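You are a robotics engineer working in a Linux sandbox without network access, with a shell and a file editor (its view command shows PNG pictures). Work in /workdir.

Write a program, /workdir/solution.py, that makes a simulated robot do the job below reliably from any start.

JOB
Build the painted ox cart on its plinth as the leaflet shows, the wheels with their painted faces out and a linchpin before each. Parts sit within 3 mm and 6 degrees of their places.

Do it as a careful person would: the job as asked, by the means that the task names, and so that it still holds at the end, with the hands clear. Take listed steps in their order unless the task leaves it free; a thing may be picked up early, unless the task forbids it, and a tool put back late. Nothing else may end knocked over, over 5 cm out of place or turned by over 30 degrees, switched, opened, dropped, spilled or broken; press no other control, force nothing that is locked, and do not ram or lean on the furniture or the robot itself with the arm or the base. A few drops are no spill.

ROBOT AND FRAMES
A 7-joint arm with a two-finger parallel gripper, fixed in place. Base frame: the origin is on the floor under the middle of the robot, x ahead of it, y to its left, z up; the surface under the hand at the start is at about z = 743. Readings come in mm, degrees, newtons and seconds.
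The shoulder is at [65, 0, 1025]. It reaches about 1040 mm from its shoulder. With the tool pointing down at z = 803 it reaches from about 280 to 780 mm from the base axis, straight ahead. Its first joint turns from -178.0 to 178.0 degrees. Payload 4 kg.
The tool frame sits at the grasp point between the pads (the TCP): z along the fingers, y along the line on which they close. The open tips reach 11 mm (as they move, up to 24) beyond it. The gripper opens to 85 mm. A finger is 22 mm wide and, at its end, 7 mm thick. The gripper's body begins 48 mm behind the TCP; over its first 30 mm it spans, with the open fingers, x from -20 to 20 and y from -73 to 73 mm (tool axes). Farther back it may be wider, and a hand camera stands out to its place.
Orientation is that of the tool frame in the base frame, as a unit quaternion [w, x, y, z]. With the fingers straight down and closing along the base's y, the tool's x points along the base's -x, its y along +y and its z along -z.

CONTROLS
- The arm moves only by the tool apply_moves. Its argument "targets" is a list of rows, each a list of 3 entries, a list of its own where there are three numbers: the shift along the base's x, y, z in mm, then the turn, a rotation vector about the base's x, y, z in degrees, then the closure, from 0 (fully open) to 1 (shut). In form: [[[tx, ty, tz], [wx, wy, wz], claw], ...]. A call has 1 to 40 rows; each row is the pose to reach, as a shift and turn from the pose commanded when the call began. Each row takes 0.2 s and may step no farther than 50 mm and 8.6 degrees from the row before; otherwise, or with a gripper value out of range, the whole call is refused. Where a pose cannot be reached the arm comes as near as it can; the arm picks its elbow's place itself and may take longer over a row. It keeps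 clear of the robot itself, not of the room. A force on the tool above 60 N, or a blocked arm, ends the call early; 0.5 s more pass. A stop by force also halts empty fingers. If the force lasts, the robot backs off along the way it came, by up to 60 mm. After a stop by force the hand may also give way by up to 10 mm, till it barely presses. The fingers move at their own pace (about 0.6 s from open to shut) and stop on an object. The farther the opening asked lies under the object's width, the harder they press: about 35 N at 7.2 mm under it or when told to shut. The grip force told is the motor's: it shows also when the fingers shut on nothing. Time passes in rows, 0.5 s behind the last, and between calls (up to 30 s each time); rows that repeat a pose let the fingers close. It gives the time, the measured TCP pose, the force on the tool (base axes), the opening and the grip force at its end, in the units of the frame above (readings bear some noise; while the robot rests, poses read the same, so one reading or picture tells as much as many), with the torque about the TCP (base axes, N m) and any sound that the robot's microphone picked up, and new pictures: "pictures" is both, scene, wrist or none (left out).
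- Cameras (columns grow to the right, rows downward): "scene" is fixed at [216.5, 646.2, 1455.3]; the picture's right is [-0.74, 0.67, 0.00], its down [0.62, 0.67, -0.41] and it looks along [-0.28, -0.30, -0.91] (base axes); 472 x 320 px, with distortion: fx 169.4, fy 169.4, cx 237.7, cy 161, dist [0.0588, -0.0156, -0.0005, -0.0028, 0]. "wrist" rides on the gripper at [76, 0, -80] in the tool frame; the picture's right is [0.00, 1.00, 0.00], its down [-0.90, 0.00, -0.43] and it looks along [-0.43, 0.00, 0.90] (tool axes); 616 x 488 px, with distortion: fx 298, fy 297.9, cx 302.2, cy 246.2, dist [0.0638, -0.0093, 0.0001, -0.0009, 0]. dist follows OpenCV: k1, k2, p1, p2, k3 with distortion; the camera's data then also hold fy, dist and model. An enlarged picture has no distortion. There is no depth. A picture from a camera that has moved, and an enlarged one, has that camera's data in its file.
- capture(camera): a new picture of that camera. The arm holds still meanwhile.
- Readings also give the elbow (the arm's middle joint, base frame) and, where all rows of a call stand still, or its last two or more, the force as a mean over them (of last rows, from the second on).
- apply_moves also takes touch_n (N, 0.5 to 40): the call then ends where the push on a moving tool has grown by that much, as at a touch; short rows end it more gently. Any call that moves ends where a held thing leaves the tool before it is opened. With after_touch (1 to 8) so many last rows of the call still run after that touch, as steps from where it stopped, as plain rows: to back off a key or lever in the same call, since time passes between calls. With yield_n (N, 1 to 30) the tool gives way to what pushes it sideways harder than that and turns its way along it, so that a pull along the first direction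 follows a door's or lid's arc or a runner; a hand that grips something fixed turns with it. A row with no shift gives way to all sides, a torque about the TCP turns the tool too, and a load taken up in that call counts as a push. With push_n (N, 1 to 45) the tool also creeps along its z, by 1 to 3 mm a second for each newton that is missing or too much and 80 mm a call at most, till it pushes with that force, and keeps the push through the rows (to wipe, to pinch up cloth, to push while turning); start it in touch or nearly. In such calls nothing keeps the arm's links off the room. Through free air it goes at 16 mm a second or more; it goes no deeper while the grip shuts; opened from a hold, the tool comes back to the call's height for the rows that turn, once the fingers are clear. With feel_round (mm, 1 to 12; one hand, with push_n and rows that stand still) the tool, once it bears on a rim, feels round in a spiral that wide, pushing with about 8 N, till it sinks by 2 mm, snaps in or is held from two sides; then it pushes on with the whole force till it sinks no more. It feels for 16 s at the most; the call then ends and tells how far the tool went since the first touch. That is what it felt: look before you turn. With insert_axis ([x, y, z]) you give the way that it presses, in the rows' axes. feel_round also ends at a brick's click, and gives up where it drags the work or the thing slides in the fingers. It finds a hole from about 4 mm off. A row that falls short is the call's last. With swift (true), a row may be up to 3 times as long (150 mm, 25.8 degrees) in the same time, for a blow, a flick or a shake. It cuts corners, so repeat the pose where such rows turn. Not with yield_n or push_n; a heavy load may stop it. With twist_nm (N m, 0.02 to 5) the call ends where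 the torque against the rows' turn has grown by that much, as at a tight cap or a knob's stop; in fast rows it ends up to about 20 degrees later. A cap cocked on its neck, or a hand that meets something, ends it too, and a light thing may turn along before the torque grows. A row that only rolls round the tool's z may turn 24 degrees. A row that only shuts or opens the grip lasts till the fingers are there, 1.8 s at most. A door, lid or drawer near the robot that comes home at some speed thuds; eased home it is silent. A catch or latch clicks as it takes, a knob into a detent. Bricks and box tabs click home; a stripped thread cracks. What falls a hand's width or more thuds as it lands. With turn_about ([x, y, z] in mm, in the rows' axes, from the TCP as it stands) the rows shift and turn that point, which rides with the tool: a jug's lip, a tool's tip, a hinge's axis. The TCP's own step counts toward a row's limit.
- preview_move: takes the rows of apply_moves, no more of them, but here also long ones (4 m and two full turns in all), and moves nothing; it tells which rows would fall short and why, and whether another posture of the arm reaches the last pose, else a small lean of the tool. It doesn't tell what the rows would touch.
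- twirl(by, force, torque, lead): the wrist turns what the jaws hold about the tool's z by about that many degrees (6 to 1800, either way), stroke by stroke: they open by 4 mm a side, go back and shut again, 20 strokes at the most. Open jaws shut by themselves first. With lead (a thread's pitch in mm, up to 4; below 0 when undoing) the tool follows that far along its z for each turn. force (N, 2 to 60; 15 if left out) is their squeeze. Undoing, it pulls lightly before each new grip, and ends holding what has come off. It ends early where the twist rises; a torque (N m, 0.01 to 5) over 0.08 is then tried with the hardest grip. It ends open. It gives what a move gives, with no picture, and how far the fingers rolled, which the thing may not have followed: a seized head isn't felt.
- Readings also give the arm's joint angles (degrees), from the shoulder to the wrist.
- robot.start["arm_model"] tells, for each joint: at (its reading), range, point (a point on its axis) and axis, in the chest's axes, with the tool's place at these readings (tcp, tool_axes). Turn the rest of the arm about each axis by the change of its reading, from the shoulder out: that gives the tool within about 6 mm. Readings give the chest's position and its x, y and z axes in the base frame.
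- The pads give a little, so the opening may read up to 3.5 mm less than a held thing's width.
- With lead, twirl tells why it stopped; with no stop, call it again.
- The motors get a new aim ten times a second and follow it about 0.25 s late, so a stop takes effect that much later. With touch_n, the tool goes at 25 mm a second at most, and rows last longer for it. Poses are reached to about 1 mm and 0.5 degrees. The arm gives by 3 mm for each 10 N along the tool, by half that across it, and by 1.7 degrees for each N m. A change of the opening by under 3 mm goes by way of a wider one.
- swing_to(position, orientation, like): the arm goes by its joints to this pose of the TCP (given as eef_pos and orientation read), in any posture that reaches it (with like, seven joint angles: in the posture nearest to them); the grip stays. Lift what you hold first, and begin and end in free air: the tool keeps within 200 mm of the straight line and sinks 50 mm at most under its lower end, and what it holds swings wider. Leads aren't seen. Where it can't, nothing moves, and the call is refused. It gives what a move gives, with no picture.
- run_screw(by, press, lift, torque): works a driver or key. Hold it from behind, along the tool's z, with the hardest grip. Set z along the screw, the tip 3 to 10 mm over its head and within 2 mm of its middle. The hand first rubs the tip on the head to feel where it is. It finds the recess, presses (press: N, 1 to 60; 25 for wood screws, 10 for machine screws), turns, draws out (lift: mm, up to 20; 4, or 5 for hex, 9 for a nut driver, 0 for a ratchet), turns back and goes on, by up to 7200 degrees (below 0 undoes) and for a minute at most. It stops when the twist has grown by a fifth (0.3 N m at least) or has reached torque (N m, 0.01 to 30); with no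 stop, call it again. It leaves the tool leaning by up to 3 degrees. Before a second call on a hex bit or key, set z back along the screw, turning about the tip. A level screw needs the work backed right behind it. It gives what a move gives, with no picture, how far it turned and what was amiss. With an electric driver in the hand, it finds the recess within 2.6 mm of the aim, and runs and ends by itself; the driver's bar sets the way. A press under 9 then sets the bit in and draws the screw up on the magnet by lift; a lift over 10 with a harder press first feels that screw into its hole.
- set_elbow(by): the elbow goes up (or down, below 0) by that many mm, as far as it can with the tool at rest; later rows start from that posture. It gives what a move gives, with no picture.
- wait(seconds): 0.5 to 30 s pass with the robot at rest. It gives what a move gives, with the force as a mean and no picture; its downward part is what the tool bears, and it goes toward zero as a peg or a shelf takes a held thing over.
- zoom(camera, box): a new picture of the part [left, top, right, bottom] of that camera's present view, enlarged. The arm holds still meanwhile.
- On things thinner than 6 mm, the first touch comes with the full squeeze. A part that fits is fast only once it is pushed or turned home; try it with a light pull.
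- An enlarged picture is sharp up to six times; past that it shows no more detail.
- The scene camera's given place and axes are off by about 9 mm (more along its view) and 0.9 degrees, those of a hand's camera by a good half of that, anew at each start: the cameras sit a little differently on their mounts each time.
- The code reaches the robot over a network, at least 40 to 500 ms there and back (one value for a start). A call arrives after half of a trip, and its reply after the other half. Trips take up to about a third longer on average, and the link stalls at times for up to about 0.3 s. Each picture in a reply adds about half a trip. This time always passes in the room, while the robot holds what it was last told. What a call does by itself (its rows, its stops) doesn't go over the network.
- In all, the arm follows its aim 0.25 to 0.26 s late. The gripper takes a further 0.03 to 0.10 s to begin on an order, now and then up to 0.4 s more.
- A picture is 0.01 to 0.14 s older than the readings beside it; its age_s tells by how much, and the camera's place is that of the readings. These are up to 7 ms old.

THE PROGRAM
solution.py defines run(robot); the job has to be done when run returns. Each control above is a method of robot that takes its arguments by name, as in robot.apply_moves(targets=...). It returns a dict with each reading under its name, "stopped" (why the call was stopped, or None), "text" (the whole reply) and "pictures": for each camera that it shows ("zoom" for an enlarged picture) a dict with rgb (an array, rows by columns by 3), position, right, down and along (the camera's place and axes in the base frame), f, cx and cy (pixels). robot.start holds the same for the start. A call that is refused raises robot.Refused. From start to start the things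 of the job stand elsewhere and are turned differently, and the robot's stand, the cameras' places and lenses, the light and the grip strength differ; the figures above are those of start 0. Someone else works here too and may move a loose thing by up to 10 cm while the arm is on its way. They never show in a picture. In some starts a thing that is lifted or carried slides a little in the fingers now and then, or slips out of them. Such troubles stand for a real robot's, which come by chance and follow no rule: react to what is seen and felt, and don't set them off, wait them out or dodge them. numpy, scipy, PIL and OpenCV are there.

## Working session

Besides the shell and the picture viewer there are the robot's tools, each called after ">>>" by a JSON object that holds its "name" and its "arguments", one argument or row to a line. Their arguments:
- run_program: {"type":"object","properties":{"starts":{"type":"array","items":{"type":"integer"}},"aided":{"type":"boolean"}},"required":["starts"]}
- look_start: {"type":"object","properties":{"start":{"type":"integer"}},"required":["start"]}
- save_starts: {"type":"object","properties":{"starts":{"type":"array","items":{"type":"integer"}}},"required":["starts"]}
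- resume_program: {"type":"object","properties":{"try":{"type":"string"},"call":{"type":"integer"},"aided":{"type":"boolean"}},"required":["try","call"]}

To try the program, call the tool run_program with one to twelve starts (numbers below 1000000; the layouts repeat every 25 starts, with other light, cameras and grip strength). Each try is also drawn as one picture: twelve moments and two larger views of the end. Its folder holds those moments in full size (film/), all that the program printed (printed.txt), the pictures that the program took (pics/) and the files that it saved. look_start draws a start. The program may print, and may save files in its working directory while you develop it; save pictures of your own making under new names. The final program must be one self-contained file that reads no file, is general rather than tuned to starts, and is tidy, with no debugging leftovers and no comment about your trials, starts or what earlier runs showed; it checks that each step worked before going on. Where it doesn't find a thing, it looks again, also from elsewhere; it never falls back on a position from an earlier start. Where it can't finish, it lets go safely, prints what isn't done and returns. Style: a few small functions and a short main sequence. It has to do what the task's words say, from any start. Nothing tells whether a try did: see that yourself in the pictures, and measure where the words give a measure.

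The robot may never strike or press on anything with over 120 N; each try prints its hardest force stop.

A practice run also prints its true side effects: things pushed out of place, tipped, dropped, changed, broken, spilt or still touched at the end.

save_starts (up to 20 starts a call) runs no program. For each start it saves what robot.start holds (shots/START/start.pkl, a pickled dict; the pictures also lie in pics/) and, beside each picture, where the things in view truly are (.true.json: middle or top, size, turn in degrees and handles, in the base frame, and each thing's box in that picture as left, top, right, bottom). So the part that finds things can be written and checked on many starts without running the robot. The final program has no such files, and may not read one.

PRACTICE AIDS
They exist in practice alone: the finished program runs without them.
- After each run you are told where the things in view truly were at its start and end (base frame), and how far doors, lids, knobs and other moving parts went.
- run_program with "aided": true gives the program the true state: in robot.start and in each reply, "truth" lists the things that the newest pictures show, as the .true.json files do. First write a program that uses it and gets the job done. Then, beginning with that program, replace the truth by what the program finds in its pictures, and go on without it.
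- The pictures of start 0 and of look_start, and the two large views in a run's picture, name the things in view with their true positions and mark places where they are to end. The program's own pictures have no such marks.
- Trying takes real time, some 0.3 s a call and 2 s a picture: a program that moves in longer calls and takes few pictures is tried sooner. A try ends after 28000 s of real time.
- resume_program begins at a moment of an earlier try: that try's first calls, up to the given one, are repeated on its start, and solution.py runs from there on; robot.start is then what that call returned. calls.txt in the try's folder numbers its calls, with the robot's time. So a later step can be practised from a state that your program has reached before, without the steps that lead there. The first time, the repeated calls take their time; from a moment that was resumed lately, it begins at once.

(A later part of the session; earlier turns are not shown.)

```bash
cd /workdir; ls -la . src dev; cat src/10_geom.py src/20_shapes.py
```

```text
.:
total 68
drwxr-xr-x  9 agent agent 4096 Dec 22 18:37 .
drwxr-xr-x 22 root  root  4096 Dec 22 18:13 ..
drwxr-xr-x  2 agent agent 4096 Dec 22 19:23 dev
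-rw-r--r--  1 agent agent 1486 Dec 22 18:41 e1.py
-rw-r--r--  1 agent agent 3874 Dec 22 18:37 explib.py
-rw-r--r--  1 agent agent  825 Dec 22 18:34 mont.py
-rw-r--r--  1 agent agent  998 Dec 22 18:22 montage.py
drwxr-xr-x  2 agent agent 4096 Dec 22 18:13 pics
drwxr-xr-x 24 agent agent 4096 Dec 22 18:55 runs
drwxr-xr-x 37 agent agent 4096 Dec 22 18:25 shots
-rw-r--r--  1 agent agent 7246 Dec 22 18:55 solution.py
drwxr-xr-x  2 agent agent 4096 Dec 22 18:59 src
drwxr-xr-x  3 agent agent 4096 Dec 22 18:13 start0
-rw-r--r--  1 agent agent  503 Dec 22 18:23 tab.py
-rw-r--r--  1 agent agent  903 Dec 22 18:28 tab2.py
drwxr-xr-x  2 agent agent 4096 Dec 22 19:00 tmp

dev:
total 96
drwxr-xr-x 2 agent agent 4096 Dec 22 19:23 .
drwxr-xr-x 9 agent agent 4096 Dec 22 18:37 ..
-rw-r--r-- 1 agent agent 1493 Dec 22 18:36 cal1.py
-rw-r--r-- 1 agent agent  565 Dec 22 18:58 data.py
-rw-r--r-- 1 agent agent 2174 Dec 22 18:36 eng.py
-rw-r--r-- 1 agent agent  973 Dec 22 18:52 g1.py
-rw-r--r-- 1 agent agent 1119 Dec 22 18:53 g2.py
-rw-r--r-- 1 agent agent 1509 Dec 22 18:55 g3.py
-rw-r--r-- 1 agent agent 1189 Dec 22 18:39 m2.py
-rw-r--r-- 1 agent agent  688 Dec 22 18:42 m3.py
-rw-r--r-- 1 agent agent 3831 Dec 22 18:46 s2.pkl
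-rw-r--r-- 1 agent agent 4315 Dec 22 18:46 t1.py
-rw-r--r-- 1 agent agent  594 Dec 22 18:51 t2.py
-rw-r--r-- 1 agent agent  531 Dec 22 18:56 t3.py
-rw-r--r-- 1 agent agent 1184 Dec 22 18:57 t4.py
-rw-r--r-- 1 agent agent 1114 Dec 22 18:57 t5.py
-rw-r--r-- 1 agent agent 1328 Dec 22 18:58 t6.py
-rw-r--r-- 1 agent agent 1675 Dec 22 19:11 t7.py
-rw-r--r-- 1 agent agent 1237 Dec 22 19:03 t8.py
-rw-r--r-- 1 agent agent  828 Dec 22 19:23 t9.py
-rw-r--r-- 1 agent agent 2735 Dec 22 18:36 tri.py
-rw-r--r-- 1 agent agent 1329 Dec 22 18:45 util.py
-rw-r--r-- 1 agent agent  276 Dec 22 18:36 x1.pkl

src:
total 48
drwxr-xr-x 2 agent agent  4096 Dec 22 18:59 .
drwxr-xr-x 9 agent agent  4096 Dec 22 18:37 ..
-rw-r--r-- 1 agent agent  1831 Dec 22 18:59 10_geom.py
-rw-r--r-- 1 agent agent  9855 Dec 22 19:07 20_shapes.py
-rw-r--r-- 1 agent agent 10598 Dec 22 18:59 30_vision.py
-rw-r--r-- 1 agent agent  6212 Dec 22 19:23 35_search.py
-rw-r--r-- 1 agent agent  3923 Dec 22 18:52 40_arm.py
"""Builds the painted ox cart on its plinth, in the order of the leaflet.

Every thing on the table has a model made of convex solids. The models are found in the wrist
camera's pictures by colour and fitted to the edges; the same models keep the hand clear of things.
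Lengths are in mm, angles in degrees, and poses are 4 x 4 matrices.
"""
import itertools
from functools import cached_property, lru_cache

import cv2
import numpy as np
from scipy.optimize import least_squares
from scipy.spatial import ConvexHull
from scipy.spatial.transform import Rotation


# ---------------------------------------------------------------- poses

def pose(x=0.0, y=0.0, z=0.0, rx=0.0, ry=0.0, rz=0.0):
    out = np.eye(4)
    out[:3, :3] = Rotation.from_euler("xyz", [rx, ry, rz], degrees=True).as_matrix()
    out[:3, 3] = x, y, z
    return out


def pose_of(position, axes):
    out = np.eye(4)
    out[:3, :3], out[:3, 3] = Rotation.from_matrix(axes).as_matrix(), position
    return out


def motion(shift=(0, 0, 0), turn=(0, 0, 0), about=(0, 0, 0)):
    """A turn (rotation vector) about a point, then a shift."""
    out = np.eye(4)
    out[:3, :3] = Rotation.from_rotvec(turn, degrees=True).as_matrix()
    out[:3, 3] = np.add(shift, about) - out[:3, :3] @ about
    return out


def inv(m):
    return np.linalg.inv(m)


def put(m, points):
    return np.asarray(points, float) @ m[:3, :3].T + m[:3, 3]


def turn_between(a, b):
    """The rotation vector, in base axes, that turns pose a into pose b."""
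    return Rotation.from_matrix(b[:3, :3] @ a[:3, :3].T).as_rotvec(degrees=True)


def length(v):
    return np.linalg.norm(v, axis=-1)


def unit(v):
    return v / np.maximum(length(v), 1e-9)[..., None]


def heading(v):
    return np.degrees(np.arctan2(v[1], v[0]))


def wrap(angle):
    return (angle + 180) % 360 - 180


# ---------------------------------------------------------------- models

PAINTS = dict(table=(92, 125, 122), brown=(95, 58, 46), wood=(185, 133, 100), red=(188, 60, 52),
              green=(58, 112, 73), orange=(182, 85, 40), rack=(165, 85, 38), sack=(170, 135, 90),
              yellow=(220, 170, 50), brass=(135, 100, 35), blue=(39, 53, 90), tyre=(61, 55, 56),
              hole=(35, 18, 14), white=(185, 172, 170), hand=(35, 35, 38))
PAINT = {name: i for i, name in enumerate(PAINTS)}


class Shape:
    """A union of convex solids, each given as (paint, corner points)."""

    def __init__(self, *solids):
        self.solids = solids
        planes, edges = [], []
        for paint, corners in solids:
            hull = ConvexHull(corners)
            planes.append(np.unique(hull.equations.round(5), axis=0))
            normal = hull.equations[:, :3]
            for i, side in np.argwhere(hull.neighbors > np.arange(len(normal))[:, None]):
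                j = hull.neighbors[i, side]
                if normal[i] @ normal[j] < 0.9999:
                    a, b = hull.points[np.delete(hull.simplices[i], side)]
                    count = int(length(b - a) / 1.5) + 1
                    along = a + (np.arange(count)[:, None] + 0.5) / count * (b - a)
                    edges.append(np.c_[along, np.tile(np.r_[unit(b - a), normal[i], normal[j], PAINT[paint]],
                                                      (count, 1))])
        self.planes = np.vstack(planes)
        self.first = np.cumsum([0] + [len(p) for p in planes[:-1]])
        self.paints = np.array([PAINT[paint] for paint, _ in solids])
        edges = np.vstack(edges)
        self.points, self.along, self.normal_a, self.normal_b = np.split(edges[:, :12], 4, axis=1)
        self.edge_paints = edges[:, 12].astype(int)
        self.corners = np.vstack([corners for _, corners in solids])
        self.low, self.high = self.corners.min(0), self.corners.max(0)
        self.middle, self.radius = (self.low + self.high) / 2, length(self.high - self.low) / 2
        self.sparse = self.points[np.unique(self.points // 5, axis=0, return_index=True)[1]]

    def hit(self, origins, rays):
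        """How far along each ray the shape is met (inf if not), and the paint there."""
        gap = -(origins @ self.planes[:, :3].T + self.planes[:, 3])
        rate = rays @ self.planes[:, :3].T + 1e-9
        reach = gap / rate
        enter = np.maximum.reduceat(np.where(rate < 0, reach, -np.inf), self.first, axis=1)
        leave = np.minimum.reduceat(np.where(rate > 0, reach, np.inf), self.first, axis=1)
        enter[(enter > leave) | (enter < 0)] = np.inf
        return enter.min(1), self.paints[enter.argmin(1)]

    def distance(self, points, limit):
        """The least distance of these points from the shape (below 0 inside), up to limit."""
        points = points[((points > self.low - limit) & (points < self.high + limit)).all(1)]
        height = points @ self.planes[:, :3].T + self.planes[:, 3]
        return np.maximum.reduceat(height, self.first, axis=1).min(initial=limit)


def box(xs, ys, zs):
    return np.array(list(itertools.product(xs, ys, zs)), float)


def bar(x, y, zs, at=(0, 0)):
    return box((at[0] - x, at[0] + x), (at[1] - y, at[1] + y), zs)


def rod(profile, at=pose(), sides=20):
    """A solid of revolution about z from (z, radius) pairs."""
    angle = (np.arange(sides) + 0.5) * 2 * np.pi / sides
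    return put(at, [(r * np.cos(a), r * np.sin(a), z) for z, r in profile for a in angle])


def plate(outline, half):
    """An outline in x and z, drawn out to both sides along y."""
    return np.array([(x, y, z) for x, z in outline for y in (-half, half)], float)


def mirrored(*solids):
    return [(paint, corners * [side, 1, 1]) for paint, corners in solids for side in (1, -1)]


def hole(radius, *at, **turn):
    return "hole", rod([(-0.05, radius), (0.05, radius)], pose(*at, **turn))


def peg(x, y, foot, top):
    return "wood", rod([(foot, 3), (top - 3, 3), (top, 1.5)], pose(x, y))


def board(half):
    arch = [((half - 6) * t, 49 + 12 * np.cos(t * np.pi / 2)) for t in np.linspace(-1, 1, 13)]
    return Shape(("orange", plate([(-half, 0), (half, 0), (half, 49), (-half, 49)], 2.5)),
                 ("orange", plate(arch, 2.5)))


FOUR = [(1, 1), (1, -1), (-1, 1), (-1, -1)]
SHAPES = {
    # The plinth's frame is the cart's: on the table under the axle, x along the axle, y to the rear.
    "plinth": Shape(("brown", box((-87.2, 87.2), (-234.2, 79.2), (4, 17.6))), ("brown", bar(40, 10, (17.6, 67.6))),
                    ("brown", bar(8, 8, (17.6, 87.6), (0, -210))),
                    peg(-30, 0, 67.6, 113.6), peg(30, 0, 67.6, 113.6), peg(0, -210, 87.6, 123.4)),
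    "axle": Shape(("green", bar(58, 10, (0, 20))),
                  *mirrored(("green", box((8.6, 58), (-10, 10), (0, 34))), hole(3.5, 30, 0, 34),
                            ("wood", rod([(58, 6.5), (93, 6.5), (96, 4.5)], pose(z=10, ry=90))),
                            hole(2.8, 84, 0, 16.45))),
    "pole": Shape(("red", bar(8, 147.5, (0, 14))), hole(3.5, 0, -127.5, 14), hole(3.5, 0, -127.5, 0)),
    "bed": Shape(("orange", bar(56, 80, (0, 16))), *mirrored(hole(3.5, 30, 0, 16)),
                 *[("hole", bar(5, 5, (15.95, 16.05), (45 * i, 69 * j))) for i, j in FOUR],
                 *[("sack", np.vstack([bar(20 - a, 24.5 - b, zs, (0, y)) for a, b, zs in
                                       ((0, 5, (16, 45)), (5, 0, (16, 45)), (5, 5, (16, 50)))]))
                   for y in (-25, 25)]),
    # The wheel's x is its axis, from the plain face to the painted one.
    "wheel": Shape(("tyre", rod([(0, 55), (12, 55)], pose(ry=90), 48)),
                   ("orange", rod([(-0.05, 53.7), (12.05, 53.7)], pose(ry=90), 48)),
                   ("blue", rod([(12, 14), (18, 12)], pose(ry=90))),
                   ("blue", rod([(-0.1, 8), (0, 8)], pose(ry=90)))),
    "linchpin": Shape(("yellow", rod([(0, 5.9), (18.5, 5.9), (20, 4.7)])),
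                      ("brass", rod([(-17.7, 0.9), (-15.5, 2.1), (0, 2.1)]))),
    "stake": Shape(("blue", bar(4.5, 4.5, (0, 60))), ("wood", bar(4.5, 4.5, (-14, 0))),
                   ("yellow", rod([(60, 2.5), (63, 4.4), (69, 1.6)], sides=10)),
                   *[("blue", np.vstack([bar(3, 3, (0, 55), (6 * i, 6 * j)), bar(1.4, 1.4, (59,), (6 * i, 6 * j))]))
                     for i, j in FOUR]),
    "long board": board(63.6),
    "short board": board(39.6),
    "yoke": Shape(("yellow", bar(8.6, 8, (6, 22))), hole(3.5, 0, 0, 22), *mirrored(
        ("yellow", plate([(8.6, 0), (20, 0), (25, 8), (25, 23), (8.6, 22)], 8)),
        ("yellow", plate([(25, 8), (42, 12), (42, 24.2), (25, 23)], 8)),
        ("yellow", plate([(42, 12), (57, 8), (57, 21), (42, 24.2)], 8)),
        ("yellow", plate([(57, 8), (62, 0), (72, 0), (73.8, 14), (72, 18), (57, 21)], 8)))),
    "wheel rest": Shape(("rack", bar(27, 54, (0, 24)))),
    "stake rack": Shape(("rack", bar(72, 48, (0, 25))), hole(3.3, 48, 24, 25), hole(3.3, 48, -24, 25)),
    "board rack": Shape(("rack", bar(78, 85, (0, 17)))),
    "tin": Shape(("red", rod([(0, 37.5), (34, 37.5)], sides=32))),
    "leaflet": Shape(("white", plate([(0, 0), (150, 0), (150, 258)], 211))),
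    "mast": Shape(("hand", rod([(740, 35), (1600, 35)], pose(-60, 155), 8))),
}

# What stands together on the table at the start, the one at the bottom first.
WHEEL_IN_REST = [("wheel rest", pose()), ("wheel", pose(-6, 0, 61))]
KITS = [[("plinth", pose())], [("axle", pose())], [("pole", pose())], [("bed", pose())], [("yoke", pose())],
        [("board rack", pose()), ("short board", pose(0, -66, 5)), ("short board", pose(0, -22, 5)),
         ("long board", pose(0, 22, 5)), ("long board", pose(0, 66, 5))],
        [("stake rack", pose())] + [("stake", pose(24 * i - 24, 24 * j, 25)) for i, j in FOUR],
        WHEEL_IN_REST, WHEEL_IN_REST, [("tin", pose())], [("leaflet", pose())],
        [("linchpin", pose(z=6, ry=90))], [("linchpin", pose(z=6, ry=90))]]


def tip_reach(width):
    """How far the finger tips reach beyond the TCP at this opening."""
    return np.sqrt(57 ** 2 - (width / 2 - 5.5) ** 2) - 32.7


@lru_cache(None)
def hand_shape(width):
    """The gripper, its camera and the wrist, in the tool's frame."""
    y, tip = width / 2, tip_reach(width)
    finger = [box((-11, 11), (y, y + 7.5), (tip - 38, tip)), box((-10, 10), (y + 7, y + 13), (tip - 44, tip - 6)),
              np.vstack([box((-19, 19), (y, y + 12), (tip - 43,)), box((-19, 19), (6, 22), (-82,))]),
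              np.vstack([box((-14, 14), (y + 3, y + 14), (tip - 38,)), box((-14, 14), (y + 28,), (tip - 48,)),
                         box((-14, 14), (20, 61 + width / 7), (-64 - width / 5, -75 - width / 5))])]
    body = [bar(20, 20, (-105, -48)), bar(20, 43, (-105, -66)), rod([(-240, 38), (-101, 38)], sides=10),
            rod([(-360, 52), (-250, 52), (-240, 38)], sides=10), box((-55, -30), (-22, 22), (-122, -83)),
            box((30, 76), (-47, 47), (-164, -137)), box((30, 70), (-8, 8), (-126, -104)),
            plate([(62, -93), (85, -82), (97, -105), (73, -116)], 14)]
    return Shape(*[("hand", c * [1, side, 1]) for c in finger for side in (1, -1)], *[("hand", c) for c in body])


class Thing:
    def __init__(self, name, at, shape=None):
        self.name, self.pose, self.shape = name, at, shape or SHAPES[name]

    @property
    def middle(self):
        return put(self.pose, self.shape.middle)


def clearance(a, others, limit=12.0):
    """The gap between a thing and the nearest of the others, up to limit."""
    for b in others:
        if length(a.middle - b.middle) < a.shape.radius + b.shape.radius + limit:
            a_in_b = inv(b.pose) @ a.pose
            limit = min(b.shape.distance(put(a_in_b, a.shape.sparse), limit),
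                        a.shape.distance(put(inv(a_in_b), b.shape.sparse), limit))
    return limit
```

```bash
cd /workdir; cat src/30_vision.py
```

```text
# ---------------------------------------------------------------- seeing

def tint(rgb):
    """Two measures of hue and a weak one of brightness, which shading changes little."""
    total = rgb.sum(-1) + 30
    return np.stack([(rgb[..., 0] - rgb[..., 1]) / total, (rgb[..., 2] - rgb[..., 1]) / total,
                     0.1 * np.log(total)], -1)


TINTS = tint(np.array(list(PAINTS.values()), np.float32))


class Lens:
    """What is learnt about the wrist camera: its true place against the reported one, and its colour cast."""

    def __init__(self):
        self.mount, self.gains = np.eye(4), np.ones(3, np.float32)


class View:
    """A picture without distortion, with the things that ride with the camera and block its sight."""

    def __init__(self, picture, lens, riders=()):
        self.lens, self.riders = lens, list(riders)
        self.focal = np.array([picture["f"], picture.get("fy", picture["f"])])
        self.centre = np.array([picture["cx"], picture["cy"]])
        self.reported = pose_of(picture["position"], np.c_[picture["right"], picture["down"], picture["along"]])
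        self.rgb = np.ascontiguousarray(picture["rgb"]).astype(np.float32)
        self.size = np.array(self.rgb.shape[1::-1])
        if "dist" in picture:
            matrix, bend = np.r_[np.c_[np.diag(self.focal), self.centre], [[0, 0, 1]]], np.array(picture["dist"], float)
            plain = cv2.getOptimalNewCameraMatrix(matrix, bend, self.size.tolist(), 0)[0]
            self.rgb = cv2.undistort(self.rgb, matrix, bend, None, plain)
            self.focal, self.centre = plain.diagonal()[:2], plain[:2, 2]

    @property
    def pose(self):
        return self.reported @ self.lens.mount

    @cached_property
    def free(self):
        """A mask, at a quarter of the size, of where no rider blocks the sight."""
        pixels = np.mgrid[0:self.size[0]:4, 0:self.size[1]:4].T
        depth, _ = cast(self.riders, self.pose[:3, 3], self.rays(pixels.reshape(-1, 2)))
        return cv2.erode(np.isinf(depth).reshape(pixels.shape[:2]).astype(np.float32), np.ones((7, 7)))

    def project(self, points):
        local = put(inv(self.pose), points)
        return local[..., :2] / np.maximum(local[..., 2:], 1.0) * self.focal + self.centre

    def rays(self, pixels):
        return unit(np.c_[(pixels - self.centre) / self.focal, np.ones(len(pixels))]) @ self.pose[:3, :3].T

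    def shows(self, pixels, margin=2):
        return ((pixels > margin) & (pixels < self.size - 1 - margin)).all(-1)

    def colours(self, pixels):
        return cv2.remap(self.rgb, pixels.astype(np.float32), None, cv2.INTER_LINEAR,
                         borderMode=cv2.BORDER_REPLICATE) * self.lens.gains


def cast(things, origin, rays):
    """For rays from a point: the distance to the first thing met, and its paint."""
    depth, paint = np.full(len(rays), np.inf), np.full(len(rays), PAINT["table"])
    for thing in things:
        to_middle = thing.middle - origin
        near = np.flatnonzero(to_middle @ to_middle - (rays @ to_middle) ** 2 < thing.shape.radius ** 2)
        if len(near):
            reach, met = thing.shape.hit(put(inv(thing.pose), origin), rays[near] @ thing.pose[:3, :3])
            first = reach < depth[near]
            depth[near[first]], paint[near[first]] = reach[first], met[first]
    return depth, paint


def outline(thing, view, scene):
    """Visible points of a thing's outline, their outward directions in the picture, and the paints on both sides."""
    shape, eye = thing.shape, view.pose[:3, 3]
    sight = shape.points - put(inv(thing.pose), eye)
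    rim = np.flatnonzero((sight * shape.normal_a).sum(1) * (sight * shape.normal_b).sum(1) < 0)
    pixels = view.project(put(thing.pose, shape.points[rim]))
    rim, pixels = rim[view.shows(pixels, 4)], pixels[view.shows(pixels, 4)]
    spaced = np.unique(np.c_[pixels // 4, shape.edge_paints[rim]], axis=0, return_index=True)[1]
    rim, pixels = rim[spaced], pixels[spaced]
    points = shape.points[rim]
    normals = unit(view.project(put(thing.pose, points + 0.1 * shape.along[rim])) - pixels)[:, ::-1] * [1, -1]
    back = np.abs((sight[rim] * shape.normal_a[rim]).sum(1, keepdims=True)) * shape.normal_b[rim]
    back += np.abs((sight[rim] * shape.normal_b[rim]).sum(1, keepdims=True)) * shape.normal_a[rim]
    normals *= np.sign(((view.project(put(thing.pose, points + 0.1 * unit(back))) - pixels) * normals).sum(1))[:, None]
    scene = [thing] + [t for t in [*scene, *view.riders] if t is not thing]
    distance = length(sight[rim])
    ahead, _ = cast(scene, eye, view.rays(pixels + 0.05 * normals))
    behind, outer = cast(scene, eye, view.rays(pixels + 1.5 * normals))
    _, inner = cast(scene, eye, view.rays(pixels - 1.5 * normals))
    keep = (ahead > distance - 0.7) & (inner == shape.edge_paints[rim]) & (outer != PAINT["hand"])
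    keep &= (outer != inner) | (behind > distance + 8)
    return points[keep], normals[keep], inner[keep], outer[keep]


def match_edges(view, pixels, normals, inner, outer, span):
    """Looks along each normal for an edge between the expected paints; gives its offset and a weight."""
    steps = np.arange(-span - 3, span + 3.1, 0.5)
    line = pixels[:, None] + steps[:, None] * normals[:, None]
    rgb = sum(view.colours(line + k * normals[:, None, ::-1] * [1, -1]) for k in (-1, 0, 1)) / 3
    emphasis = np.where(inner[:, None, None] == PAINT["hole"], [0.2, 0.2, 1.3], 1.0)
    tints = tint(rgb) * emphasis
    inside, outside = (tints[:, :-10] + tints[:, 2:-8]) / 2, (tints[:, 8:-2] + tints[:, 10:]) / 2
    change = rgb[:, 7:-3] - rgb[:, 3:-7]
    strength = length(change - 0.6 * change.mean(-1, keepdims=True))
    own, expected = TINTS[inner][:, None] * emphasis, (TINTS[inner] - TINTS[outer])[:, None] * emphasis
    size = length(expected) + 0.02
    as_expected = np.clip(((inside - outside) * expected).sum(-1) / size ** 2, 0, 0.6) / 0.6
    leaves_own = np.clip((length(outside - own) - length(inside - own)) / 0.15, 0, 1)
    score = np.maximum(as_expected, 0.7 * leaves_own) + 0.3 * (inner == outer)[:, None]
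    score *= strength / (strength + 8) / (1 + (length(inside - own) / 0.2) ** 4)
    score *= 1 - 0.25 * (steps[5:-5] / span) ** 2
    before, here, after = strength[:, :-2], strength[:, 1:-1], strength[:, 2:]
    score = score[:, 1:-1] * ((here >= before) & (here > after))
    best = np.arange(len(pixels)), score.argmax(1)
    before, here, after = before[best], here[best], after[best]
    offset = steps[6:-6][best[1]] + np.clip(0.25 * (before - after) / (before - 2 * here + after - 1e-6), -0.5, 0.5)
    return offset, np.where(score[best] > 0.12, score[best], 0)


class Body:
    """Things that move as one in a fit. play is how far they may shift and turn along the axes of frame."""

    def __init__(self, things, play, frame=None):
        self.things, self.play = things, np.array(play, float)
        self.frame = motion(things[0].middle) if frame is None else frame
        self.moved, self.quality, self.seen = np.zeros(6), 0.0, 0

    def move(self, step):
        change = self.frame @ motion(step[:3], step[3:]) @ inv(self.frame)
        self.moved += step
        for thing in self.things:
            thing.pose = change @ thing.pose


def edge_terms(body, view, scene, slack):
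    """For each outline point: its paint, its miss in pixels, its weight, and how body and camera change the miss."""
    parts = [(thing, *outline(thing, view, scene)) for thing in body.things]
    points = np.vstack([put(thing.pose, local) for thing, local, *_ in parts])
    if len(points) < 5:
        return np.zeros(0, int), np.zeros(0), np.zeros(0), np.zeros((0, 6)), np.zeros((0, 6))
    normals, inner, outer = (np.concatenate([part[i] for part in parts]) for i in (2, 3, 4))
    local = put(inv(view.pose), points)
    span = np.clip(round(slack * view.focal[0] / np.median(local[:, 2])), 2, 45)
    offset, weight = match_edges(view, view.project(points), normals, inner, outer, span)
    pull = normals * view.focal / local[:, 2:]
    pull = np.c_[pull, -(pull * local[:, :2]).sum(1) / local[:, 2]]
    in_frame = pull @ view.pose[:3, :3].T @ body.frame[:3, :3]
    lever = put(inv(body.frame), points)
    return (inner, offset, weight, np.c_[in_frame, np.radians(np.cross(lever, in_frame))],
            -np.c_[pull, np.radians(np.cross(local, pull))])


def fit(bodies, views, scene, slacks=(6, 3, 1.5, 0.7), mount_play=0.0):
    """Moves the bodies (and, given play, the camera on its mount) till their outlines lie on the pictures' edges.

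    Each slack is how far, in mm, one round looks for the edges. A body's quality is the share of its outline found.
    """
    play = np.concatenate([body.play for body in bodies] + [mount_play * np.array([5, 5, 5, 0.6, 0.6, 0.6])])
    lens, mount_moved = views[0].lens, np.zeros(6)
    for slack in slacks:
        paints, misses, weights, rows, owners, scales = [], [], [], [], [], []
        for (i, body), view in itertools.product(enumerate(bodies), views):
            paint, miss, weight, by_body, by_mount = edge_terms(body, view, scene, slack)
            row = np.zeros((len(miss), len(play)))
            row[:, 6 * i:6 * i + 6], row[:, -6:] = by_body, by_mount
            paints.append(paint), misses.append(miss), rows.append(row * play), owners.append(np.full(len(miss), i))
            weights.append(weight * min(1.0, 60 / (len(miss) + 1)))
            scales.append(length(by_body[:, :3]))
        paint, miss, weight, owner, scale = map(np.concatenate, (paints, misses, weights, owners, scales))
        rows = np.vstack(rows)
        moved = np.concatenate([body.moved for body in bodies] + [mount_moved]) / np.maximum(play, 1e-9)
        step = np.zeros(len(play))
        for share in (1, 0.7, 0.5, 0.35, 0.25, 0.2, 0.15, 0.15):
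            trust = weight / (1 + ((miss - rows @ step) / np.maximum(share * slack * scale, 0.7)) ** 2) ** 2
            step = np.linalg.solve(rows.T * trust @ rows + np.eye(len(play)), rows.T @ (trust * miss) - moved)
        found = (weight > 0) & (np.abs(miss - rows @ step) < np.maximum(1.2, 0.5 * scale))
        step *= play
        for i, body in enumerate(bodies):
            body.move(step[6 * i:6 * i + 6])
            body.seen = (owner == i).sum()
            counts, hits = (np.bincount(paint[owner == i], w, len(PAINTS)) for w in (None, found[owner == i]))
            body.quality = (hits / np.sqrt(counts + 4)).sum() / max((counts / np.sqrt(counts + 4)).sum(), 3)
        mount_moved += step[-6:]
        lens.mount = lens.mount @ motion(step[-6:-3], step[-3:])
    return bodies[0].quality
```

```bash
cd /workdir; cat src/35_search.py src/40_arm.py; cat dev/util.py dev/data.py dev/t7.py dev/g3.py
```

```text
def resemblance(tints, paint):
    miss = tints - TINTS[PAINT[paint]]
    return np.exp(np.einsum("...i,...i", miss, miss) / -0.012)


def spread_out(points, count):
    """The indices of so many of the points, as far apart as can be."""
    chosen, gap = [], length(points - points.mean(0))
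    for _ in range(count):
        chosen.append(gap.argmax())
        gap = np.minimum(gap if len(chosen) > 1 else np.inf, length(points - points[chosen[-1]]))
    return chosen


def top_view(things):
    """For each paint, spots (x, y, height) that show from above of things on a table at z = 0, or around them."""
    corners = np.vstack([put(thing.pose, thing.shape.corners) for thing in things])
    first, last = corners.min(0)[:2] - 16, corners.max(0)[:2] + 16
    step = max(1.0, length(last - first) / 200)
    x, y = np.meshgrid(np.arange(first[0], last[0], step), np.arange(first[1], last[1], step))
    eye = np.r_[(first + last) / 2, 1e5]
    depth, paint = cast(things, eye, unit(np.c_[x.ravel(), y.ravel(), np.zeros(x.size)] - eye))
    spots = np.c_[x.ravel(), y.ravel(), 8 * np.round(np.nan_to_num(eye[2] - depth, neginf=0) / 8)]
    covered, low = np.isfinite(depth), spots[:, 2] < 130
    inset, gap, low_gap = (step * cv2.distanceTransform(np.uint8(mask).reshape(x.shape), cv2.DIST_L2, 3).ravel()
                           for mask in (covered, ~covered, ~(covered & low)))
    usable = (inset > min(4, inset.max() / 4)) & low | (gap > 8) & (low_gap < 13)
    by_paint = {one: spots[usable & (paint == one)] for one in set(paint[usable]) - {PAINT["hole"]}}
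    return {one: own[spread_out(own[:, :2], int(min(np.sqrt(len(own)) * step, 50)) + 1)]
            for one, own in by_paint.items()}


class Overview:
    """Maps of a square of the table that tell how well the pictures show a paint at a height above each cell."""

    def __init__(self, views, centre, half, table):
        self.views, self.table, self.cell = views, table, max(2.0, half / 150)
        steps = np.arange(-half, half, self.cell)
        self.grid = np.stack(np.meshgrid(centre[0] + steps, centre[1] + steps, indexing="ij"), -1)
        self.size, self.border = len(steps), int(320 / self.cell)
        self.level, self.likeness = lru_cache(None)(self.level), lru_cache(None)(self.likeness)

    def level(self, height):
        points = np.dstack([self.grid, np.full((self.size, self.size), self.table + height)])
        pixels = [(view, np.float32(view.project(points))) for view in self.views]
        tints = np.array([tint(view.colours(at)) for view, at in pixels])
        free = [cv2.remap(view.free, at / 4, None, cv2.INTER_LINEAR) for view, at in pixels]
        return tints, resemblance(tints, "table") ** 2, np.array(free)

    def likeness(self, height, paint):
        tints, bare, free = self.level(height)
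        like = free * resemblance(tints, list(PAINTS)[paint])
        like = like.max(0) if paint == PAINT["table"] else (like * (1 - bare)).sum(0) / np.maximum(free.sum(0), 1)
        return np.pad(cv2.GaussianBlur(like + 0.1 * (1 - free.max(0)), (0, 0), 0.6), self.border)

    def scores(self, spots, yaw):
        """The mean, taken geometrically over the paints, of the likeness at the spots when moved to each cell."""
        total = 0
        for paint, own in spots.items():
            summed = np.zeros((self.size, self.size), np.float32)
            for (i, j, _), height in zip(np.int32(put(pose(rz=yaw), own) / self.cell + self.border + 0.5), own[:, 2]):
                summed += self.likeness(height, paint)[i:i + self.size, j:j + self.size]
            total = total + np.log(summed / len(own) + 0.03) * np.float32(np.sqrt(len(own)))
        return np.exp(total / sum(len(own) ** 0.5 for own in spots.values()))

    def matches(self, things, others):
        """Free places for the things' common origin where the colours agree, the best first, each with its score."""
        spots, yaws, near = top_view(things), np.arange(0, 360, 6), int(20 / self.cell)
        scores = np.array([self.scores(spots, yaw) for yaw in yaws])
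        for other in others:
            cells = np.int32((put(other.pose, other.shape.corners)[:, :2] - self.grid[0, 0]) / self.cell)
            scores *= cv2.fillConvexPoly(np.ones_like(scores[0]), cv2.convexHull(cells[:, ::-1].copy()), 0)
        for _ in range(40):
            k, i, j = np.unravel_index(scores.argmax(), scores.shape)
            yield scores[k, i, j], pose(*self.grid[i, j], self.table, rz=yaws[k])
            scores[np.abs(wrap(yaws - yaws[k])) < 50, max(i - near, 0):i + near, max(j - near, 0):j + near] = 0


def search(kit, overview, others):
    """The best place on the table for a kit of (name, pose) among other things: its rating, and the things there."""
    found = []
    for score, place in overview.matches([Thing(*item) for item in kit], others):
        things = [Thing(name, place @ at) for name, at in kit]
        if len(found) == 8 or any(rating ** 2 > score for rating, _ in found):
            break
        if clearance(things[0], others) > -4:
            quality = fit([Body(things, [10, 10, 0, 0, 0, 8])], overview.views, others + things, (12, 6, 3, 2))
            found.append((np.sqrt(quality * score) * (clearance(things[0], others) > -2), things))
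    return max(found, key=lambda entry: entry[0], default=(0.0, []))


def plain_side(wheel, views, scene):
    """Above 0 if the pictures show plain wood on the wheel's plain face and paint on the other, below 0 if not."""
    ring = rod([(0, 24), (0, 36), (0, 47)], pose(ry=90))
    vote = 0.0
    for view, side in itertools.product(views, (-1, 1)):
        points, eye = put(wheel.pose, ring + [6 + 6.1 * side, 0, 0]), view.pose[:3, 3]
        facing, pixels = side * unit(eye - points) @ wheel.pose[:3, 0], view.project(points)
        depth, _ = cast([*scene, *view.riders], eye, unit(points - eye))
        seen = view.shows(pixels) & (facing > 0.2) & (depth > length(points - eye) - 2)
        if seen.sum() > 15:
            tints = tint(view.colours(pixels[None, seen])[0])
            even = (length(tints - np.median(tints, axis=0)) < 0.06).mean()
            vote -= side * (even - 0.7) * facing[seen].sum() / len(ring)
    return vote


# ---------------------------------------------------------------- the arm

class Setback(Exception):
    """A step did not go as planned."""


def facing_down(yaw, pitch=0.0):
    """The tool's axes with its x toward yaw; a pitch swings the fingers toward that side."""
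    return pose(rz=yaw) @ pose(rx=180) @ pose(ry=pitch)


class Arm:
    """The robot's controls in terms of poses, and a model of the arm with its elbow up."""

    def __init__(self, robot):
        self.robot, self.reading, self.closure = robot, robot.start, 0.0
        model = robot.start["arm_model"]
        points = np.array(model["point"])
        self.shoulder = np.r_[points[0, :2], points[1, 2]] + robot.start["chest position"]
        self.links = length(np.array([points[3] - points[1], points[5] - points[3], model["tcp"] - points[5]]))
        self.limits = np.array(model["range"], float) + [8, -8]
        self.limits[3] = 19, self.limits[3, 1] + 4

    @property
    def pose(self):
        turn = Rotation.from_quat(np.roll(self.reading["orientation"], -1))
        return pose_of(self.reading["eef_pos"], turn.as_matrix())

    @property
    def width(self):
        return self.reading["gripper_width"]

    def joints(self, tool):
        upper, fore, hand = self.links
        wrist = tool[:3, 3] - hand * tool[:3, 2] - self.shoulder
        bend = np.arccos(np.clip((wrist @ wrist - upper ** 2 - fore ** 2) / (2 * upper * fore), -1, 1))
        lean = np.arctan2(length(wrist[:2]), wrist[2]) - np.arctan2(fore * np.sin(bend), upper + fore * np.cos(bend))
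        rest = (pose(ry=np.degrees(lean + bend), rz=heading(wrist)).T @ tool)[:3, :3]
        roll = wrap(2 * heading(rest[:2, 2])) / 2
        rest = pose(rz=-roll)[:3, :3] @ rest
        return np.array([heading(wrist), np.degrees(lean), 0, np.degrees(bend), -roll,
                         heading(rest[[2, 0], 2]), wrap(heading(rest[1, [1, 0]] * [-1, 1]))])

    def tool_at(self, joints):
        at = pose(*self.shoulder)
        for roll, bend, link in zip(joints[0:6:2] * [1, -1, -1], joints[1::2], self.links):
            at = at @ pose(ry=bend, rz=roll) @ pose(z=link)
        return at @ pose(rz=180 - joints[6])

    def reaches(self, tool):
        joints = self.joints(tool)
        return ((joints > self.limits[:, 0]) & (joints < self.limits[:, 1])).all()

    def call(self, control, **arguments):
        try:
            self.reading = getattr(self.robot, control)(**arguments)
        except self.robot.Refused as refusal:
            raise Setback(f"{control} was refused: {refusal}") from None
        return self.reading["stopped"]

    def swing(self, tool):
        """Goes to a pose by the joints, in legs that stay near their chords."""
        start, end = np.array(self.reading["joint angles"]), self.joints(tool)
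        legs = int(length((end - start) * [1, 0.7, 0.7, 0.7, 0.6, 0.6, 0]) / 70) + 1
        for joints in np.linspace(start, end, legs + 1)[1:]:
            via = self.tool_at(joints)
            turn = np.roll(Rotation.from_matrix(via[:3, :3]).as_quat(), 1)
            if self.call("swing_to", position=via[:3, 3].tolist(), orientation=turn.tolist(), like=joints.tolist()):
                raise Setback(f"a swing was stopped: {self.reading['stopped']}")

    def move(self, tool, step=20.0, **options):
        """Goes straight to a pose in rows of about step mm; tells why it stopped early, if it did."""
        shift, turn = tool[:3, 3] - self.pose[:3, 3], turn_between(self.pose, tool)
        count = int(min(max(length(shift) / step, length(turn) / 5) + 1, 40))
        rows = [[(shift * t).tolist(), (turn * t).tolist(), self.closure] for t in np.arange(1, count + 1) / count]
        return self.call("apply_moves", targets=rows, **options)

    def grip(self, width):
        self.closure = float(np.clip(1 - width / 85, 0, 1))
        self.call("apply_moves", targets=[[[0, 0, 0], [0, 0, 0], self.closure]] * 2)


import glob,json,sys,pickle,time,os
import numpy as np
from PIL import Image
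np.set_printoptions(suppress=True,precision=2,linewidth=160)
for _f in sorted(glob.glob('/workdir/src/*.py')): exec(compile(open(_f).read(),_f,'exec'))
sys.path.insert(0,'/workdir')
from mont import mont
def loadpic(f):
    d=json.load(open(f[:-3]+'json')); d={k:(np.array(v) if isinstance(v,list) else v) for k,v in d.items()}; d['rgb']=np.array(Image.open(f).convert('RGB')); return d
CAM0=pose_of([77,0,-82],np.c_[[0,1,0],[-.9023,0,-.431],[-.431,0,.9023]])
def loadview(f,lens,w=85):
    v=View(loadpic(f),lens); v.name=f; v.riders=[Thing('hand',v.reported@inv(CAM0),hand_shape(w))]; return v
def draw(v,things,scene,S=1,crop=None):
    im=cv2.resize(np.clip(v.rgb,0,255).astype(np.uint8),None,fx=S,fy=S,interpolation=cv2.INTER_CUBIC)
    for t in things:
        P,N,a,b=outline(t,v,scene)
        if not len(P): continue
        uv=v.project(put(t.pose,P)); off,w=match_edges(v,uv,N,a,b,3)
        for p,o,ww in zip(uv,off,w):
            c=(0,255,0) if ww>0 and abs(o)<1.2 else (255,255,0) if ww>0 else (255,0,255)
            x,y=((p+.5)*S-.5).round().astype(int); im[y:y+1+(S>1),x:x+1+(S>1)]=c
    return im
def desc(M):
    return '%7.1f %7.1f %6.1f | %6.1f %6.1f %6.1f'%(*M[:3,3],*Rotation.from_matrix(M[:3,:3]).as_euler('xyz',degrees=True))
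from util import *
RUNS=['010_start0','010_start4','011_start15','011_start17','011_start12','013_start1','013_start8','013_start7']
def logviews(run,lens=None):
    lens=lens or Lens(); L=pickle.load(open(f'/workdir/runs/{run}/log.pkl','rb')); out=[]
    for l in L:
        v=View(l['pic'],lens,[Thing('hand',l['tool'],hand_shape(85))]); v.tag=l['tag']; v.truth=l['truth']; v.tool=l['tool']; out.append(v)
    return out
def truth(vs):
    T={}
    for v in vs:
        for t in v.truth: T.setdefault((t['name'],tuple(t['centre'])),t)
    return list(T.values())
from data import *
def gains(vs):
    c=np.vstack([v.rgb[::4,::4].reshape(-1,3) for v in vs]); m=length(tint(c)-TINTS[0])<.08
    return (np.array(PAINTS['table'])/np.median(c[m],0)).astype(np.float32)
NM={'cart plinth':'plinth','cart axle':'axle','cart pole':'pole','cart bed':'bed','cart wheel':'wheel','linchpin':'linchpin','grooved stake':'stake','long cart board':'long board','short cart board':'short board'}
def err(t,T):
    c=[x for x in T if NM.get(x['name'])==t.name]
    if not c: return ''
    x=min(c,key=lambda x:length(np.array(x['centre'])[:2]-t.middle[:2])); yaw=heading(t.pose[:2,0]) if t.name!='linchpin' else heading(t.pose[:2,2])+90
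    return '%s/%d'%((t.middle-x['centre']).round(1),wrap(yaw-x['yaw']))
ims=[]
for r in sys.argv[1:] or RUNS:
    al=logviews(r); vs=[v for v in al if v.tag=='survey']; T=truth(vs); lens=vs[0].lens; lens.gains=gains(vs); t0=time.time()
    al=[v for v in al if v.tag!='mast']
    for use in (vs,al):
        ov=Overview(use,(420,150),700,743.3); th=[];G=[];Q=[]
        for kit in KITS:
            q,x=search(kit,ov,th)
            if x: th+=x; G.append(x); Q.append(q)
        t1=time.time(); B=[Body(g,[5,5,1.5,0,0,2]) for g in G]; fit([b for b,q in zip(B,Q) if q>.3 and b.things[0].name not in('tin','leaflet')],al,th,(14,8,4,2,1) if use is vs else (3,1.5,1),1)
    print(r,'%.1f %.1f'%(t1-t0,time.time()-t1),desc(lens.mount),np.array(Q))
    print('  ',' '.join('%s %s;'%(b.things[-1].name[:3],err(b.things[-1],T)) for b in B))
    ims+=[draw(v,th,th) for v in vs[2:3]]
    pickle.dump(([[(t.name,t.pose) for t in g] for g in G],lens.mount,lens.gains),open(f'../tmp/{r}.pkl','wb'))
mont(ims[:12],'../tmp/a.png',3)
import pickle
CAMERA = pose_of([77, 0, -82], np.c_[[0, 1, 0], [-0.9023, 0, -0.431], [-0.431, 0, 0.9023]])
def run(robot):
    arm = Arm(robot); log=[]; truth={}
    def snap(tag):
        r=robot.capture(camera='wrist'); pic=r['pictures']['wrist']
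        log.append(dict(tag=tag,pic=pic,tool=arm.pose,truth=r.get('truth'),time=arm.reading['time']))
        for t in r.get('truth') or []: truth[t['name']]=t
    for az in (78,50,22,-6,-34):
        eye=put(pose(60,0,0,rz=az),[560,0,1230])
        t=facing_down(az,25.5); t[:3,3]=eye-put(t,CAMERA[:3,3])
        arm.swing(t); snap('survey')
    c=np.array(truth['cart plinth']['centre'],float); c[2]=780; az=heading(c-arm.shoulder)
    for rel,pitch,d in ((-90,0,280),(-90,45,280),(0,0,230),(90,0,280)):
        t=facing_down(az+rel,pitch)@CAMERA; t[:3,3]=c-d*t[:3,2]; t=t@inv(CAMERA)
        if arm.reaches(t): arm.swing(t); snap('cal')
        else: print('no reach',rel,pitch)
    arm.swing(pose(560,0,1150)@facing_down(0,25))
    for p in ((560,100,1300),(480,250,1350)):
      for roll in (0,90,-90,180):
        a=unit(np.array([-.5,.8,.25])); rt=unit(np.cross(a,[0,0,1.]))
        t=pose_of(p,np.c_[rt,np.cross(a,rt),a])@pose(rz=roll)@inv(CAMERA)
        path=[arm.tool_at(j) for j in np.linspace(arm.reading['joint angles'],arm.joints(t),10)]
        if arm.reaches(t) and min(q[2,3] for q in path)>1100:
            try: arm.swing(t); snap('mast')
            except Setback as e: print(e)
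            break
    pickle.dump(log,open('log.pkl','wb'))
```

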